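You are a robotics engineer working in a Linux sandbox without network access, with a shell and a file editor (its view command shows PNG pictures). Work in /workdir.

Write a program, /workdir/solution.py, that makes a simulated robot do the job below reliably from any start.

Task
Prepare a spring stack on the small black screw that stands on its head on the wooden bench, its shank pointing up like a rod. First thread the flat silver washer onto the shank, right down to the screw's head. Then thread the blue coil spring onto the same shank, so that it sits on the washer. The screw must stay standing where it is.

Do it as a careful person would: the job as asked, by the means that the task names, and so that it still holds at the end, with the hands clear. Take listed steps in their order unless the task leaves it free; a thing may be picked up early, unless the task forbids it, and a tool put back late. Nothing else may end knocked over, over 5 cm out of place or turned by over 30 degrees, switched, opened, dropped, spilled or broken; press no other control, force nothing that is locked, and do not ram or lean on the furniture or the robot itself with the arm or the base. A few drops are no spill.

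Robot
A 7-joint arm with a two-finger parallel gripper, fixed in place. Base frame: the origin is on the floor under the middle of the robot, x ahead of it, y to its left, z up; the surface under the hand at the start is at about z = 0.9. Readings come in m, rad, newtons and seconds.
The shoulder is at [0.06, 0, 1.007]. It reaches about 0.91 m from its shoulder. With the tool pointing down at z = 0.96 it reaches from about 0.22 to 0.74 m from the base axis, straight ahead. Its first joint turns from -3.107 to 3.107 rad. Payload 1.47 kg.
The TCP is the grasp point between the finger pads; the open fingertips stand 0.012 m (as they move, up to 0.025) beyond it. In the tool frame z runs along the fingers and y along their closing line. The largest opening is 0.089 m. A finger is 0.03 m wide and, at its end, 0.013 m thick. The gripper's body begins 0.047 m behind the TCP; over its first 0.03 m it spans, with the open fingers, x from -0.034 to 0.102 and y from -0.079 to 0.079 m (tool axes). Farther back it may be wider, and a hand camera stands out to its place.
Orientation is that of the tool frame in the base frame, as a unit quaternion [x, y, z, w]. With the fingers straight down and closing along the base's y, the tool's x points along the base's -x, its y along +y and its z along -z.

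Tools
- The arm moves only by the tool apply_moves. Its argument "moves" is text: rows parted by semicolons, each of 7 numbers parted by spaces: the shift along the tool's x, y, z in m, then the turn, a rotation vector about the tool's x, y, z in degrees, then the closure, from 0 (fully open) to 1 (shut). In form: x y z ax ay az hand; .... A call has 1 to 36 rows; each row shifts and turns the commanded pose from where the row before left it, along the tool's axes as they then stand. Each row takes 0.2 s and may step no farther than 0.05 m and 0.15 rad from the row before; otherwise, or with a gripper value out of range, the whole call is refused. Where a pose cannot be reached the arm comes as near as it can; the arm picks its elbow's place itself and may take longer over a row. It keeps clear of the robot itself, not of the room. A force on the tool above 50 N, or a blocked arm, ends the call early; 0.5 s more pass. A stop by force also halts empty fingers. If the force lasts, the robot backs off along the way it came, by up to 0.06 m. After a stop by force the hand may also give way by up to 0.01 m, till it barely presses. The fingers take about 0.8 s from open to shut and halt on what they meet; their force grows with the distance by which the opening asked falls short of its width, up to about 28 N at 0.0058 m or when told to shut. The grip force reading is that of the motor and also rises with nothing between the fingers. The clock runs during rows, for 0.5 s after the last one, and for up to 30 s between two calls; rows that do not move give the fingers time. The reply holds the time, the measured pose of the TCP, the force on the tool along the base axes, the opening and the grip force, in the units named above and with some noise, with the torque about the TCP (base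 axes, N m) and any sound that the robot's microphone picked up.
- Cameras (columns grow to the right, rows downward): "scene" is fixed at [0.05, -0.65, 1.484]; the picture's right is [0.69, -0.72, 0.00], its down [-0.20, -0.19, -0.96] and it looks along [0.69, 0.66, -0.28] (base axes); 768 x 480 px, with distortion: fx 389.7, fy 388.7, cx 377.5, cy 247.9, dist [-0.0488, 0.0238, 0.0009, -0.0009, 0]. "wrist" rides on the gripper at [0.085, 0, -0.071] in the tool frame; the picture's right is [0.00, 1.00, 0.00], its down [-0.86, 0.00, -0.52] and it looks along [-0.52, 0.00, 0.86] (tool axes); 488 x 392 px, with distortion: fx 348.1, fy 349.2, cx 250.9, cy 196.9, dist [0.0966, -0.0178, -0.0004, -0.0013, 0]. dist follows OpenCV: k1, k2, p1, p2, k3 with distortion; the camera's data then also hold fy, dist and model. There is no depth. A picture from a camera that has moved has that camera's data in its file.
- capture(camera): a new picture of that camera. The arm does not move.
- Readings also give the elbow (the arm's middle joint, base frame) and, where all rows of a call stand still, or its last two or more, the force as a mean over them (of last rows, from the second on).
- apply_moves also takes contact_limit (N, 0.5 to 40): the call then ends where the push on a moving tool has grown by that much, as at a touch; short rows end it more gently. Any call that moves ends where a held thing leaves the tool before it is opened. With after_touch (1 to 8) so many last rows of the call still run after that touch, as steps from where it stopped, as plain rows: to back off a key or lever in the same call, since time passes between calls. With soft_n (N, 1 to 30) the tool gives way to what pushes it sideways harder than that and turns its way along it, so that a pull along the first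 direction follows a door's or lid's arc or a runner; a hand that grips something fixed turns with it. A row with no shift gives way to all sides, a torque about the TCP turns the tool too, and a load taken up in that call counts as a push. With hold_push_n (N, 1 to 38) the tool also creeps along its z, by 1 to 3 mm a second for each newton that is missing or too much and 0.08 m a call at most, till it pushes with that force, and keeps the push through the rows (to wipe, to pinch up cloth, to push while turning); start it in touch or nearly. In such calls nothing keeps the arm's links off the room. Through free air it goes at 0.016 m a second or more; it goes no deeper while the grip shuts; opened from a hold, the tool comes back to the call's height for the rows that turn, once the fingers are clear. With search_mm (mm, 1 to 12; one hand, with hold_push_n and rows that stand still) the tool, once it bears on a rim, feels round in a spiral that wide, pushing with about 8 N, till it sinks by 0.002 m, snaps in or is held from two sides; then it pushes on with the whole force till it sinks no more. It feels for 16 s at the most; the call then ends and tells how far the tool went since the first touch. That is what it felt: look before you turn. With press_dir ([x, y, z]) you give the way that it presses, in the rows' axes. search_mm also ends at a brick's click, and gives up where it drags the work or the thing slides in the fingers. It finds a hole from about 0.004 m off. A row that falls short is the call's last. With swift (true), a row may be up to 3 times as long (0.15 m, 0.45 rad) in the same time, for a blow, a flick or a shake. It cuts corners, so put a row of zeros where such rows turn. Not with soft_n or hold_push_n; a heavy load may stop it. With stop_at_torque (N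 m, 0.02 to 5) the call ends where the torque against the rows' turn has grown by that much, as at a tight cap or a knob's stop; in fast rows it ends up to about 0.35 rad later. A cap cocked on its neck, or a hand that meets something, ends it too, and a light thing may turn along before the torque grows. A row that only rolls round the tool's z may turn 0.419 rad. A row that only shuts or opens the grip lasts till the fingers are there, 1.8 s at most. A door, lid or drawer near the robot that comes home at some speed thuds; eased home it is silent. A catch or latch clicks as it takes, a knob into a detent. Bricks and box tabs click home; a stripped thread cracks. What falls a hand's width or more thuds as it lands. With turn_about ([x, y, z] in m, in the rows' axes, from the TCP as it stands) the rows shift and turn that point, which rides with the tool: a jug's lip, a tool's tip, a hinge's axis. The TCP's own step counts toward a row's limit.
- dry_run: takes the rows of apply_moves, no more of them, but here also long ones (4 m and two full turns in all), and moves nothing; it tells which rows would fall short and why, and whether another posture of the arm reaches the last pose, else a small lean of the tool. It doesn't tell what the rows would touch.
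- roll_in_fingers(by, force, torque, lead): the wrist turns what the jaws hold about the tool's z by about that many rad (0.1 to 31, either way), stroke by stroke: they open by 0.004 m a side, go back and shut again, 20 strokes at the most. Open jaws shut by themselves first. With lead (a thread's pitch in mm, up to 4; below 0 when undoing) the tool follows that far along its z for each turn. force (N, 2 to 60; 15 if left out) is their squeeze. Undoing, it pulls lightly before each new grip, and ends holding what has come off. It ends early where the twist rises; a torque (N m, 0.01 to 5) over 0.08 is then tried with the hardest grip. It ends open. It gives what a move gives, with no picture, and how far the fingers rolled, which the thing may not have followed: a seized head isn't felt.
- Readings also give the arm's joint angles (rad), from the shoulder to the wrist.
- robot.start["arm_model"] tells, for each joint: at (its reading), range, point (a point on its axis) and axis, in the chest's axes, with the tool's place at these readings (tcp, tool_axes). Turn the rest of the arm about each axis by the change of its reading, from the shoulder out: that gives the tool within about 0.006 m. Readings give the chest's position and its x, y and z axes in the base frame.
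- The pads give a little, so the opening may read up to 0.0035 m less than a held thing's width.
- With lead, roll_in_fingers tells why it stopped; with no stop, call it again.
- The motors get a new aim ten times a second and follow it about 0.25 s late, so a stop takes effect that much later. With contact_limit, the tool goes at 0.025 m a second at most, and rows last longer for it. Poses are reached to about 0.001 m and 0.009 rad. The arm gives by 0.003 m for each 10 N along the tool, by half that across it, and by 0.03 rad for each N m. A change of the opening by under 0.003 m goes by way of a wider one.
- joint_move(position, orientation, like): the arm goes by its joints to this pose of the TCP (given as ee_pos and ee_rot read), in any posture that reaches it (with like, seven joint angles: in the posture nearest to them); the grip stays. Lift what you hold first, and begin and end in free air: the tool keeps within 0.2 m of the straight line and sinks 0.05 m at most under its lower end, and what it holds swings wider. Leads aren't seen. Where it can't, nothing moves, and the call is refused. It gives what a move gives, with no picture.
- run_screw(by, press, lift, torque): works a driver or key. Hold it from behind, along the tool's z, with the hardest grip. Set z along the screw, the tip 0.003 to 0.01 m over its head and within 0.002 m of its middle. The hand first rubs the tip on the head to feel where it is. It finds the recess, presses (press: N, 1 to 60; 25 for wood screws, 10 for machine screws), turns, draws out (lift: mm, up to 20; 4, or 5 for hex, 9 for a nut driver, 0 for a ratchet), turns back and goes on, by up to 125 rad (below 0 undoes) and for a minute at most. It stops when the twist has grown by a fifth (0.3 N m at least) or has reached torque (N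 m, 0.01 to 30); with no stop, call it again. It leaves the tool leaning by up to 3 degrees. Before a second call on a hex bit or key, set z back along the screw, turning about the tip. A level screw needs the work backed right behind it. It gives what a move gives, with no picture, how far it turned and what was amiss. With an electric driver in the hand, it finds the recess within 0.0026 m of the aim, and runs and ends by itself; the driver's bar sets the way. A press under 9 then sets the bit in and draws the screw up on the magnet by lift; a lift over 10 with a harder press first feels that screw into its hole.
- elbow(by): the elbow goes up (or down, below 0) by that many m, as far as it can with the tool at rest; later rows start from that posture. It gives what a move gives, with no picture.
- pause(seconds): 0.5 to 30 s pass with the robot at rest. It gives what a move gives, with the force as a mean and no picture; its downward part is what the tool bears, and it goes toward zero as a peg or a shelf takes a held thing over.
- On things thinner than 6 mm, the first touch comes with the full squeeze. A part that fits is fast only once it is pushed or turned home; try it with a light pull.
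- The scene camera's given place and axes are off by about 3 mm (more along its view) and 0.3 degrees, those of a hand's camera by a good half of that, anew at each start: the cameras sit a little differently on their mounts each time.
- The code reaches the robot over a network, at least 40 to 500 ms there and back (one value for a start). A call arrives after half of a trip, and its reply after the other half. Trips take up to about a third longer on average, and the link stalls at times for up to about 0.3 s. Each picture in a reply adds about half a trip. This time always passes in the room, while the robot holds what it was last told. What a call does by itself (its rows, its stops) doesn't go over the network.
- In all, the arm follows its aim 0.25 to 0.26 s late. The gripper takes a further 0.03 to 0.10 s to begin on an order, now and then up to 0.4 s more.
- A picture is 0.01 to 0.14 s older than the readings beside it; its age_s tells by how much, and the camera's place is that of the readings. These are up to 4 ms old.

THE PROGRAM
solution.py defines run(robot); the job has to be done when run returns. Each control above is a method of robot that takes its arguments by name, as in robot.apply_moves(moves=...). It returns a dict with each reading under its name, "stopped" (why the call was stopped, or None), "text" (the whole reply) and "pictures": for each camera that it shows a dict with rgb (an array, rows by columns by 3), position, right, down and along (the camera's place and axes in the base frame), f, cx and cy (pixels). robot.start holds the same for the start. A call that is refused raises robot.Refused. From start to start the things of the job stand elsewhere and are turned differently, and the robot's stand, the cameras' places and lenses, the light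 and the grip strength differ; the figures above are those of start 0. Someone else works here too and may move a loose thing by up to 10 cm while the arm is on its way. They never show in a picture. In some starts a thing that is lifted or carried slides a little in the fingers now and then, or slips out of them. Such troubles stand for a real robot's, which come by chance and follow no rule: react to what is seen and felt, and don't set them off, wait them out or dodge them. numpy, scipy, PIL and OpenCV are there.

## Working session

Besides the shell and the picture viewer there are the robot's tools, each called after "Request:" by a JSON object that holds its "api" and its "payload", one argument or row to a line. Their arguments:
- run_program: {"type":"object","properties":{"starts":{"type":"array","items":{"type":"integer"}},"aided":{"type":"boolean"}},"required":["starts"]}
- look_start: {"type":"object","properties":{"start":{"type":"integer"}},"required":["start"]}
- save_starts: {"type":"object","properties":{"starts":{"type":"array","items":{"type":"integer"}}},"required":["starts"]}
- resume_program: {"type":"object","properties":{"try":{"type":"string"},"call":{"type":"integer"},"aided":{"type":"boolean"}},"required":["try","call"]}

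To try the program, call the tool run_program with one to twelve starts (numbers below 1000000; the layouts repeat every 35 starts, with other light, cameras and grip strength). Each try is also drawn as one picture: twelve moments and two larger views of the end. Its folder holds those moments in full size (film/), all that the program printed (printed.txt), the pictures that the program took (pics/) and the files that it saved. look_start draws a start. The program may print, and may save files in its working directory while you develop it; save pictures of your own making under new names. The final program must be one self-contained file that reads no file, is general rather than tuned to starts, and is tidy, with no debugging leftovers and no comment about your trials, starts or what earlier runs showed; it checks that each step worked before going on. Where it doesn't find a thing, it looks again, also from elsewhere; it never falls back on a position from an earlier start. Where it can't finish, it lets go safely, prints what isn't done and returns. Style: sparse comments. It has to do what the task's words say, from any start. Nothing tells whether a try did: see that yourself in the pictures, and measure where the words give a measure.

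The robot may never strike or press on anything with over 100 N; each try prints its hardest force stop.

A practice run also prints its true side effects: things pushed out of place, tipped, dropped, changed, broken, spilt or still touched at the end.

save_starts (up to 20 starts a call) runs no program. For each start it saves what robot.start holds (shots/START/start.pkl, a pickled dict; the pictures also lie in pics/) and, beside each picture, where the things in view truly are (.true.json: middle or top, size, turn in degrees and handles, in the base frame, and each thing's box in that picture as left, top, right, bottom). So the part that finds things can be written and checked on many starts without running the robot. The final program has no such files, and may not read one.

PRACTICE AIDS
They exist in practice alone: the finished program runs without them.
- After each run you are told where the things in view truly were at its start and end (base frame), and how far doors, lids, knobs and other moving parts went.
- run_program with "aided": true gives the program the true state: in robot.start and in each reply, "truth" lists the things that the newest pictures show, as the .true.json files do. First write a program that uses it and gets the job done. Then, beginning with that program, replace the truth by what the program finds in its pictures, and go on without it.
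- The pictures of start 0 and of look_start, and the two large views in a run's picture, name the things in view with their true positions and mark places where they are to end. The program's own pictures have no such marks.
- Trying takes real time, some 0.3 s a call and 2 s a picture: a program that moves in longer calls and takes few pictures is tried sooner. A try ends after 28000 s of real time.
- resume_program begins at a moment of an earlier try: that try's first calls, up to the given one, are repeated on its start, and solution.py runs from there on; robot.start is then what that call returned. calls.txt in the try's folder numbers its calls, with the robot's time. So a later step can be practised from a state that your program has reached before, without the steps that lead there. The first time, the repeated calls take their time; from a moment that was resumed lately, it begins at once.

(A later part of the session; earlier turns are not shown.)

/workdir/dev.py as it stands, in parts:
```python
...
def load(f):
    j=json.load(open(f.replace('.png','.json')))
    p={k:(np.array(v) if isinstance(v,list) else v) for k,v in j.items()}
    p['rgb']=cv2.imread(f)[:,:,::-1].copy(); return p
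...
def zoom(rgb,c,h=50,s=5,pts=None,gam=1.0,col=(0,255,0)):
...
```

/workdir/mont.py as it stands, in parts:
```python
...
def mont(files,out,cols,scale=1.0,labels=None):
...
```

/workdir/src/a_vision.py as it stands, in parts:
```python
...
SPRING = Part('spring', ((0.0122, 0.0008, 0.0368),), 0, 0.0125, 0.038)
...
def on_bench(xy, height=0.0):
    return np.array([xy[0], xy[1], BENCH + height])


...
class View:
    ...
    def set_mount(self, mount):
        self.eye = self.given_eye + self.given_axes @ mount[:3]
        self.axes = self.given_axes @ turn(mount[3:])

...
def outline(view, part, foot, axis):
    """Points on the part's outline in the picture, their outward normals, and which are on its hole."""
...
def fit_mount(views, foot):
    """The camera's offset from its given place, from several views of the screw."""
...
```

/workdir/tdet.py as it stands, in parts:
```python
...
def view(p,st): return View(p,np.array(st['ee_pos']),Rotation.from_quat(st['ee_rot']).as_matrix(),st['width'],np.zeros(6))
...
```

```bash
cd /workdir && cat base.py && cat solution.py && cat t2.py && cat dev.py && cat mont.py && cat tdet.py
```

```text
import numpy as np, pickle, time
from scipy.spatial.transform import Rotation as Rot
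DOWN = np.diag([-1.0, 1.0, -1.0])
def frame(yaw, lean=0.0):
    return Rot.from_euler('z', yaw).as_matrix() @ Rot.from_euler('y', -lean).as_matrix() @ DOWN
class Kin:
    def __init__(s, start):
        m = start['arm_model']; s.at = np.array(m['at']); s.range = np.array(m['range'])
        s.o = np.array(start['chest position']); s.pt = np.array(m['point']); s.ax = np.array(m['axis']); s.ax /= np.linalg.norm(s.ax,axis=1)[:,None]
        s.tcp = np.array(m['tcp']); s.R = Rot.from_matrix(np.array(m['tool_axes']).T).as_matrix()
    def fk(s, q):
        R = np.eye(3); t = np.zeros(3); A = []; P = []
        for a, p, d in zip(s.ax, s.pt, q - s.at):
            A.append(R @ a); P.append(R @ p + t)
            Q = Rot.from_rotvec(a * d).as_matrix(); t = t + R @ (p - Q @ p); R = R @ Q
        x = R @ s.tcp + t; A = np.array(A)
        return x + s.o, R @ s.R, np.vstack([np.cross(A, x - np.array(P)).T, A.T])
    def ik(s, p, R):
        az = np.arctan2(p[1], p[0]); yaw = np.arctan2(-R[0, 1], R[1, 1])
        q = np.array([az, 0.5, 0, 1.3, 0, 1.34, (az - yaw) % (2 * np.pi) - np.pi]); free = [0, 1, 3, 4, 5, 6]
        for _ in range(60):
            x, Q, J = s.fk(q); e = np.r_[p - x, Rot.from_matrix(R @ Q.T).as_rotvec()]
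            if np.linalg.norm(e) < 1e-5: return q
            J = J[:, free]; q[free] += np.clip(np.linalg.solve(J.T @ J + 1e-4 * np.eye(6), J.T @ e), -.3, .3)
        return None
class Arm:
    def __init__(s, robot):
        s.r = robot; s.take(robot.start); s.g = 0.0; s.log=[]; s.kin = Kin(robot.start)
    def take(s, rep):
        s.rep = rep; s.p = np.array(rep['ee_pos'], float); s.R = Rot.from_quat(rep['ee_rot']).as_matrix()
    def rows(s, p, R, g, step=0.04, turn=0.14):
        rv = Rot.from_matrix(s.R.T @ R).as_rotvec()
        n = max(1, int(np.ceil(max(np.linalg.norm(p - s.p) / step, np.linalg.norm(rv) / turn))))
        out = []; Rc = s.R
        for k in range(n):
            d = Rc.T @ (p - s.p) / n
            out.append(' '.join('%.5f' % v for v in [*d, *np.degrees(rv / n), g]))
            Rc = Rc @ Rot.from_rotvec(rv / n).as_matrix()
        return out
    def say(s, t, p, R):
        rep = s.rep
        print(t, np.round(p, 4), 'e', np.round((s.p - p) * 1e3, 2), 'r', np.round(Rot.from_matrix(s.R @ R.T).as_rotvec() * 1e3, 1), 'w', rep['width'], rep['grasp_force'], 'F', rep['force'], 't', rep['clock'], 'q', rep['joint angles'], rep['stopped'] or '')
    def go(s, p=None, R=None, g=None, step=0.04, hold=0, **kw):
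        p = s.p if p is None else np.array(p, float); keep = R is None; R = s.R if R is None else R; g = s.g if g is None else g
        rows = s.rows(p, R, g, step) + ['0 0 0 0 0 0 %.4f' % g] * hold
        for i in range(0, len(rows), 36):
            rep = s.r.apply_moves(moves='; '.join(rows[i:i + 36]), **kw)
        s.take(rep); s.g = g; s.say('go', p, R)
        return rep
    def jump(s, p, R):
        p = np.array(p, float); q = s.kin.ik(p, R); print('like', np.round(q, 3))
        s.take(s.r.joint_move(position=list(p), orientation=list(Rot.from_matrix(R).as_quat()), like=list(q))); s.say('jump', p, R)
    def shot(s, tag='', cam='wrist'):
        rep = s.r.capture(camera=cam)
        s.log.append((tag, rep, s.rep)); return rep
import numpy as np, pickle, time
from scipy.spatial.transform import Rotation as Rot
DOWN = np.diag([-1.0, 1.0, -1.0])
def frame(yaw, lean=0.0):
    return Rot.from_euler('z', yaw).as_matrix() @ Rot.from_euler('y', -lean).as_matrix() @ DOWN
class Kin:
    def __init__(s, start):
        m = start['arm_model']; s.at = np.array(m['at']); s.range = np.array(m['range'])
        s.o = np.array(start['chest position']); s.pt = np.array(m['point']); s.ax = np.array(m['axis']); s.ax /= np.linalg.norm(s.ax,axis=1)[:,None]
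        s.tcp = np.array(m['tcp']); s.R = Rot.from_matrix(np.array(m['tool_axes']).T).as_matrix()
    def fk(s, q):
        R = np.eye(3); t = np.zeros(3); A = []; P = []
        for a, p, d in zip(s.ax, s.pt, q - s.at):
            A.append(R @ a); P.append(R @ p + t)
            Q = Rot.from_rotvec(a * d).as_matrix(); t = t + R @ (p - Q @ p); R = R @ Q
        x = R @ s.tcp + t; A = np.array(A)
        return x + s.o, R @ s.R, np.vstack([np.cross(A, x - np.array(P)).T, A.T])
    def ik(s, p, R):
        az = np.arctan2(p[1], p[0]); yaw = np.arctan2(-R[0, 1], R[1, 1])
        q = np.array([az, 0.5, 0, 1.3, 0, 1.34, (az - yaw) % (2 * np.pi) - np.pi]); free = [0, 1, 3, 4, 5, 6]
        for _ in range(60):
            x, Q, J = s.fk(q); e = np.r_[p - x, Rot.from_matrix(R @ Q.T).as_rotvec()]
            if np.linalg.norm(e) < 1e-5: return q
            J = J[:, free]; q[free] += np.clip(np.linalg.solve(J.T @ J + 1e-4 * np.eye(6), J.T @ e), -.3, .3)
        return None
class Arm:
    def __init__(s, robot):
        s.r = robot; s.take(robot.start); s.g = 0.0; s.log=[]; s.kin = Kin(robot.start)
    def take(s, rep):
        s.rep = rep; s.p = np.array(rep['ee_pos'], float); s.R = Rot.from_quat(rep['ee_rot']).as_matrix()
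    def rows(s, p, R, g, step=0.04, turn=0.14):
        rv = Rot.from_matrix(s.R.T @ R).as_rotvec()
        n = max(1, int(np.ceil(max(np.linalg.norm(p - s.p) / step, np.linalg.norm(rv) / turn))))
        out = []; Rc = s.R
        for k in range(n):
            d = Rc.T @ (p - s.p) / n
            out.append(' '.join('%.5f' % v for v in [*d, *np.degrees(rv / n), g]))
            Rc = Rc @ Rot.from_rotvec(rv / n).as_matrix()
        return out
    def say(s, t, p, R):
        rep = s.rep
        print(t, np.round(p, 4), 'e', np.round((s.p - p) * 1e3, 2), 'r', np.round(Rot.from_matrix(s.R @ R.T).as_rotvec() * 1e3, 1), 'w', rep['width'], rep['grasp_force'], 'F', rep['force'], 't', rep['clock'], 'q', rep['joint angles'], rep['stopped'] or '')
    def go(s, p=None, R=None, g=None, step=0.04, hold=0, **kw):
        p = s.p if p is None else np.array(p, float); keep = R is None; R = s.R if R is None else R; g = s.g if g is None else g
        rows = s.rows(p, R, g, step) + ['0 0 0 0 0 0 %.4f' % g] * hold
        for i in range(0, len(rows), 36):
            rep = s.r.apply_moves(moves='; '.join(rows[i:i + 36]), **kw)
        s.take(rep); s.g = g; s.say('go', p, R)
        return rep
    def jump(s, p, R):
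        p = np.array(p, float); q = s.kin.ik(p, R); print('like', np.round(q, 3))
        s.take(s.r.joint_move(position=list(p), orientation=list(Rot.from_matrix(R).as_quat()), like=list(q))); s.say('jump', p, R)
    def shot(s, tag='', cam='wrist'):
        rep = s.r.capture(camera=cam)
        s.log.append((tag, rep, s.rep)); return rep
def run(robot):
    a = Arm(robot); a.say = lambda *x: None
    T = {}
    def upd():
        for t in a.log[-1][1]['truth']:
            c = np.array(t['centre'])
            if t['name'] in T and t['name'] != 'cracked rusty washer' and np.linalg.norm(T[t['name']] - c) > 0.003: print('MOVED', t['name'], T[t['name']], c, a.rep['clock'], a.p)
            T[t['name']] = c
    for t in robot.start['truth']: T[t['name']] = np.array(t['centre'])
    for i, az in enumerate((0.0, 0.45, 0.9)):
        p = [0.47 * np.cos(az), 0.47 * np.sin(az), 1.22]
        (a.go if i else a.jump)(p, frame(az - 0.6)); a.shot('survey'); upd()
    for name in ('cap screw', 'washer', 'die spring'):
        for rel, h in ((-0.6, 1.06), (-1.6, 1.01), (-0.8, 0.99)):
            c = T[name][:2]; r = np.linalg.norm(c); az = np.arctan2(c[1], c[0])
            a.go([*(c * min(1, 0.73 / r)), h], frame(az + rel), g=0.55); a.shot(name); upd()
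    pickle.dump(a.log, open('log.pkl', 'wb'))
from tdet import *
from dev import zoom,mont
np.set_printoptions(precision=2,suppress=True)
L=pickle.load(open('runs/004_start0/log.pkl','rb'))
V=[view(x[1]['pictures']['wrist'],x[2]) for x in L if x[0]=='cap screw']
for idx in ([0,1,2,3,4,5],[0,1,2],[0,4,5],[0,1]):
    f=fit_mount([V[i] for i in idx],on_bench((.598,.149)));print(idx,f.foot*1e3,f.quality,f.x[2:8]*1e3,f.x[-1])
m=fit_mount(V,on_bench((.598,.149))).x[2:8]
ims=[]
for run,tag,part,g in (('005','heldw',WASHER,Fit(np.array([0,0,.0253]),-UP,0,0)),('004','helds',SPRING,Fit(np.array([0,0,.0435]),-UP,0,0))):
  for x in pickle.load(open(f'runs/{run}_start0/log.pkl','rb')):
    if x[0]==tag:
        v=view(x[1]['pictures']['wrist'],x[2]);v.set_mount(m);t=time.time();f=fit_held(v,part,g)
        w=v.tcp+v.tool@f.foot
        print(f.foot*1e3,np.degrees(np.arctan2(-f.axis[0],-f.axis[2])).round(1),round(f.quality,2),f.x[-1].round(2),'world',w*1e3,round(time.time()-t,2))
        P=outline(v,part,w,v.tool@f.axis)[0];ims.append(zoom(x[1]['pictures']['wrist']['rgb'],P.mean(0),66,2.4,P))
mont(ims,'v/a.png',6)
import numpy as np, cv2, pickle, json
from mont import mont
def load(f):
    j=json.load(open(f.replace('.png','.json')))
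    p={k:(np.array(v) if isinstance(v,list) else v) for k,v in j.items()}
    p['rgb']=cv2.imread(f)[:,:,::-1].copy(); return p
def proj(p,X):
    X=np.atleast_2d(X)-p['position']; x=X@p['right'];y=X@p['down'];z=X@p['along'];x=x/z;y=y/z
    k1,k2,p1,p2,k3=p['dist'];r2=x*x+y*y;g=1+k1*r2+k2*r2*r2+k3*r2**3
    return np.c_[p['f']*(x*g+2*p1*x*y+p2*(r2+2*x*x))+p['cx'],p['fy']*(y*g+p1*(r2+2*y*y)+2*p2*x*y)+p['cy']]
def circ(c,r,z,n=60):
    a=np.linspace(0,2*np.pi,n,endpoint=False);return np.c_[c[0]+r*np.cos(a),c[1]+r*np.sin(a),np.full(n,z)]
def zoom(rgb,c,h=50,s=5,pts=None,gam=1.0,col=(0,255,0)):
    x0,y0=int(c[0])-h,int(c[1])-h
    im=cv2.copyMakeBorder(rgb,200,200,200,200,0)[y0+200:y0+200+2*h,x0+200:x0+200+2*h,::-1]
    im=((im/255.)**gam*255).astype(np.uint8)
    im=cv2.resize(im,None,fx=s,fy=s,interpolation=cv2.INTER_CUBIC)
    if pts is not None:
        for q in pts: cv2.circle(im,(int(round((q[0]-x0+.5)*s-.5)),int(round((q[1]-y0+.5)*s-.5))),1,col,-1)
    return im
import sys,cv2,numpy as np
def mont(files,out,cols,scale=1.0,labels=None):
    ims=[cv2.imread(f) if isinstance(f,str) else f for f in files]
    ims=[cv2.resize(i,None,fx=scale,fy=scale,interpolation=cv2.INTER_AREA if scale<1 else cv2.INTER_CUBIC) for i in ims]
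    h=max(i.shape[0] for i in ims);w=max(i.shape[1] for i in ims)
    rows=(len(ims)+cols-1)//cols
    M=np.zeros((rows*h,cols*w,3),np.uint8)
    for k,i in enumerate(ims):
        i=i.copy()
        if labels: cv2.putText(i,str(labels[k]),(4,16),0,0.5,(0,255,255),1)
        M[k//cols*h:k//cols*h+i.shape[0],k%cols*w:k%cols*w+i.shape[1]]=i
    cv2.imwrite(out,M)
import sys,glob,pickle,json,time
sys.path.insert(0,'src')
from a_vision import *
NM={'screw':'cap screw','washer':'washer','spring':'die spring'}
def data():
    for s in range(35):
        d=pickle.load(open(f'shots/{s}/start.pkl','rb')); p=d['pictures']['wrist'] if 'pictures' in d else d['wrist']
        T={t['name']:t['centre'] for t in json.load(open(f'shots/{s}/pics/000_scene.true.json'))['things']}
        yield f's{s}',p,d,T
    for f in sorted(glob.glob('runs/006_*/log.pkl')):
        s=int(f.split('start')[1].split('/')[0])
        T={t['name']:t['centre'] for t in json.load(open(f'shots/{s}/pics/000_scene.true.json'))['things']}
        for i,(tag,rep,st) in enumerate(pickle.load(open(f,'rb'))):
            T.update({t['name']:t['centre'] for t in rep['truth']})
            yield f'r{s}.{i}',rep['pictures']['wrist'],st,dict(T)
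def view(p,st): return View(p,np.array(st['ee_pos']),Rotation.from_quat(st['ee_rot']).as_matrix(),st['width'],np.zeros(6))
if __name__=='__main__':
    R={k:dict(tp=[],fp=[],ms=[]) for k in NM};t0=time.time();n=0
    for tag,p,st,T in data():
        v=view(p,st);n+=1
        for part in (SCREW,WASHER,SPRING):
            tr=on_bench(T[NM[part.name]]);hit=False
            vis=v.shows(v.project(tr+np.r_[ring(part.radius,0,8),ring(part.radius,part.height,8)])).all()
            for f in detect(v,part):
                sc=0
                if apart(f.foot,tr)<0.012: hit=True;R[part.name]['tp'].append((round(f.quality,2),round(sc,2),tag,bool(vis),round(apart(f.foot,tr)*1e3,1)))
                else: R[part.name]['fp'].append((round(f.quality,2),round(sc,2),tag,np.round(f.foot[:2],2).tolist()))
            if vis and not hit: R[part.name]['ms'].append(tag)
    print((time.time()-t0)/n)
    fl=lambda L:' '.join(str(tuple(float(y) if isinstance(y,np.floating) else y for y in x)) for x in L)
    for k,r in R.items():
        tp=[x for x in r['tp'] if x[3]]
        print(k,len(tp),'miss',r['ms']);print(' low q',fl(sorted(tp)[:8]));print(' low sc',fl(sorted(tp,key=lambda x:x[1])[:8]));print(' fp',len(r['fp']),fl(sorted(r['fp'])[::-1][:8]));print(' fp sc',fl(sorted(r['fp'],key=lambda x:-x[1])[:6]));print(' maxerr',max(x[4] for x in tp))
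```

```bash
cd /workdir && python t2.py && ls runs runs/004_start0 runs/005_start0 && cat shots/0/pics/000_scene.true.json | head -c 5000; nproc
```

```text
[0, 1, 2, 3, 4, 5] [598.23 147.51 900.  ] 0.9929577464788732 [ 0.55 -1.18  0.37 -1.61  0.16 -0.1 ] -0.2845398791444631
[0, 1, 2] [598.32 147.5  900.  ] 0.9895470383275261 [ 0.62 -0.97  0.54 -0.75  0.04 -0.14] -0.3188124522391183
[0, 4, 5] [598.2  147.53 900.  ] 0.9960159362549801 [ 0.33 -0.9   0.55 -0.02  1.15  0.48] -0.2861404847463575
[0, 1] [598.76 146.64 900.  ] 0.9834254143646409 [ 0.02 -0.39  0.78 -1.06 -0.1  -0.11] -0.3243359553157757
[ 0.3  -0.93 25.83] -0.5 0.67 0.71 world [520.01 281.47 899.47] 3.11
[-1.85 -0.82 27.9 ] -3.3 0.84 -0.37 world [520.94 282.19 944.49] 0.15
[-1.78 -1.38 27.87] -3.2 0.83 -0.43 world [601.02 146.32 949.12] 0.17
[-1.98 -1.17 28.14] -3.0 0.84 -0.33 world [599.58 145.83 937.15] 0.15
[-2.98 -0.94 29.62] -3.7 0.71 -0.1 world [599.98 144.56 929.47] 3.09
[-2.34 -0.65 28.11] -4.0 0.61 -0.54 world [599.71 146.37 925.58] 2.99
[-1.96 -0.94 28.44] -3.9 0.59 -0.57 world [599.64 146.16 920.85] 3.13
[-1.19 -1.12 27.72] -4.6 0.61 -1.11 world [600.37 146.28 918.47] 3.15
[-2.61 -0.8  28.96] -4.7 0.43 -0.71 world [598.59 144.63 910.03] 3.22
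[-4.12 -0.76 30.74] -4.1 0.38 -0.12 world [601.9  144.89 904.54] 3.31
[-0.29 -1.1  38.21] -12.5 0.4 -0.24 world [497.37 162.99 905.49] 4.99
[-1.56 -0.84 42.  ] -5.4 0.44 -1.25 world [501.48 164.62 957.39] 5.02
[ 0.45 -1.32 40.05] -6.5 0.38 -1.88 world [599.68 148.14 960.35] 5.27
[ 1.95 -1.15 37.88] -8.1 0.32 -1.88 world [596.16 148.29 942.71] 5.47
[ 1.33 -1.28 38.57] -8.2 0.44 -1.83 world [595.41 147.74 919.73] 4.92
[-15.77  -1.14  55.83] -37.3 0.45 -0.52 world [612.54 142.29 895.24] 5.63
runs:
003_start0
004_start0
005_start0
006_start14
006_start16
006_start17
006_start20
006_start23
006_start28
006_start3
006_start30
006_start32
006_start4
006_start7
006_start9

runs/004_start0:
calls.txt
film
film.png
log.pkl
pics
printed.txt
solution.py

runs/005_start0:
calls.txt
film
film.png
log.pkl
pics
printed.txt
rec.pkl
solution.py
{"time_s": 0.0, "things": [{"name": "washer", "centre": [0.52, 0.284, 0.901], "size": [0.024, 0.024, 0.003], "yaw": 135.0, "tilt": 0, "foot_top_z": [0.9, 0.903], "box": [249, 346, 257, 351]}, {"name": "cap screw", "centre": [0.598, 0.149, 0.915], "size": [0.016, 0.016, 0.03], "yaw": 33.0, "tilt": 0, "foot_top_z": [0.9, 0.929], "box": [300, 345, 306, 357]}, {"name": "die spring", "centre": [0.499, 0.166, 0.919], "size": [0.025, 0.025, 0.038], "yaw": 138.0, "tilt": 0, "foot_top_z": [0.9, 0.938], "box": [262, 354, 273, 371]}, {"name": "red shop rag", "centre": [0.318, 0.346, 0.903], "corners": [[0.495, 0.344, 0.901], [0.328, 0.526, 0.902], [0.139, 0.349, 0.901], [0.305, 0.173, 0.902]], "top_z": 0.921, "box": [102, 337, 234, 402]}]}2
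```

View /workdir/v/a.png

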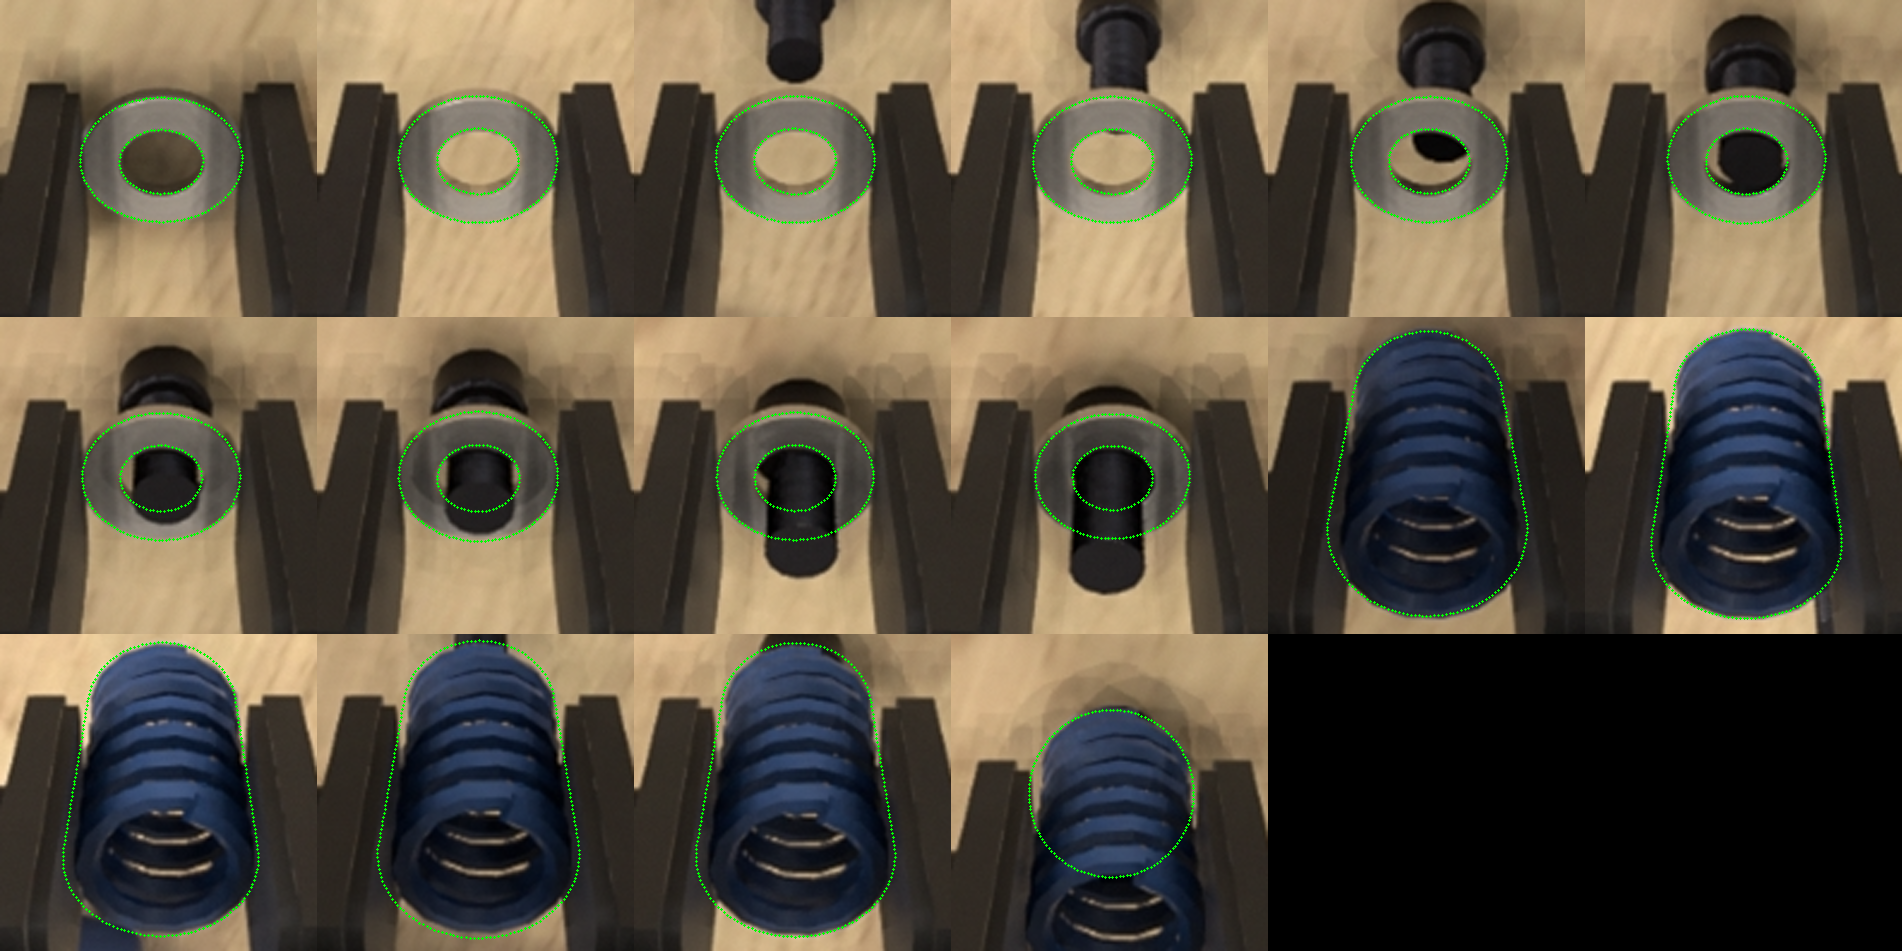

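```bash
cd /workdir && cat > t3.py <<'E'
from tdet import *
from dev import zoom,mont
np.set_printoptions(precision=2,suppress=True)
L=pickle.load(open('runs/004_start0/log.pkl','rb'))
V=[view(x[1]['pictures']['wrist'],x[2]) for x in L if x[0]=='cap screw']
m=fit_mount(V,on_bench((.598,.149))).x[2:8]
ims=[]
for x in [x for x in L if x[0]=='helds'][:3]:
    v=view(x[1]['pictures']['wrist'],x[2]);v.set_mount(m);print(v.tcp)
    w=v.tcp+v.tool@np.array([0,-.001,.0425])
    P=outline(v,SPRING,w,-v.tool[:,2])[0]
    ims.append(zoom(x[1]['pictures']['wrist']['rgb'],P.mean(0),70,3,P,gam=0.6))
    t=np.clip((v.tint+0.2)/1.8,0,1)*255
    ims.append(zoom(np.dstack([t]*3).astype(np.uint8),P.mean(0),70,3))
    print(np.round(v.tint[int(P.mean(0)[1])+20,205:295:3],1))
mont(ims,'v/a.png',3)
E
python t3.py
```

```text
[0.5  0.16 0.94]
[0.3 0.4 0.4 0.6 0.9 0.8 0.7 0.5 0.9 1.1 1.  0.6 0.4 0.4 0.5 0.5 0.5 0.4
 0.4 0.3 0.3 0.3 0.6 0.8 1.1 1.  0.9 0.5 0.4 0.4]
[0.5  0.17 1.  ]
[0.3 0.3 0.4 0.8 1.  0.8 0.8 0.6 0.9 1.1 0.8 0.3 0.2 0.3 0.4 0.4 0.4 0.3
 0.3 0.2 0.2 0.2 0.7 0.8 1.1 1.1 1.1 0.8 0.5 0.4]
[0.6  0.15 1.  ]
[0.3 0.4 0.4 0.9 0.8 0.8 0.7 0.8 0.9 1.  1.  0.6 0.3 0.2 0.2 0.2 0.2 0.2
 0.2 0.2 0.3 0.7 1.1 0.7 1.  1.1 1.  0.9 0.5 0.4]
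```

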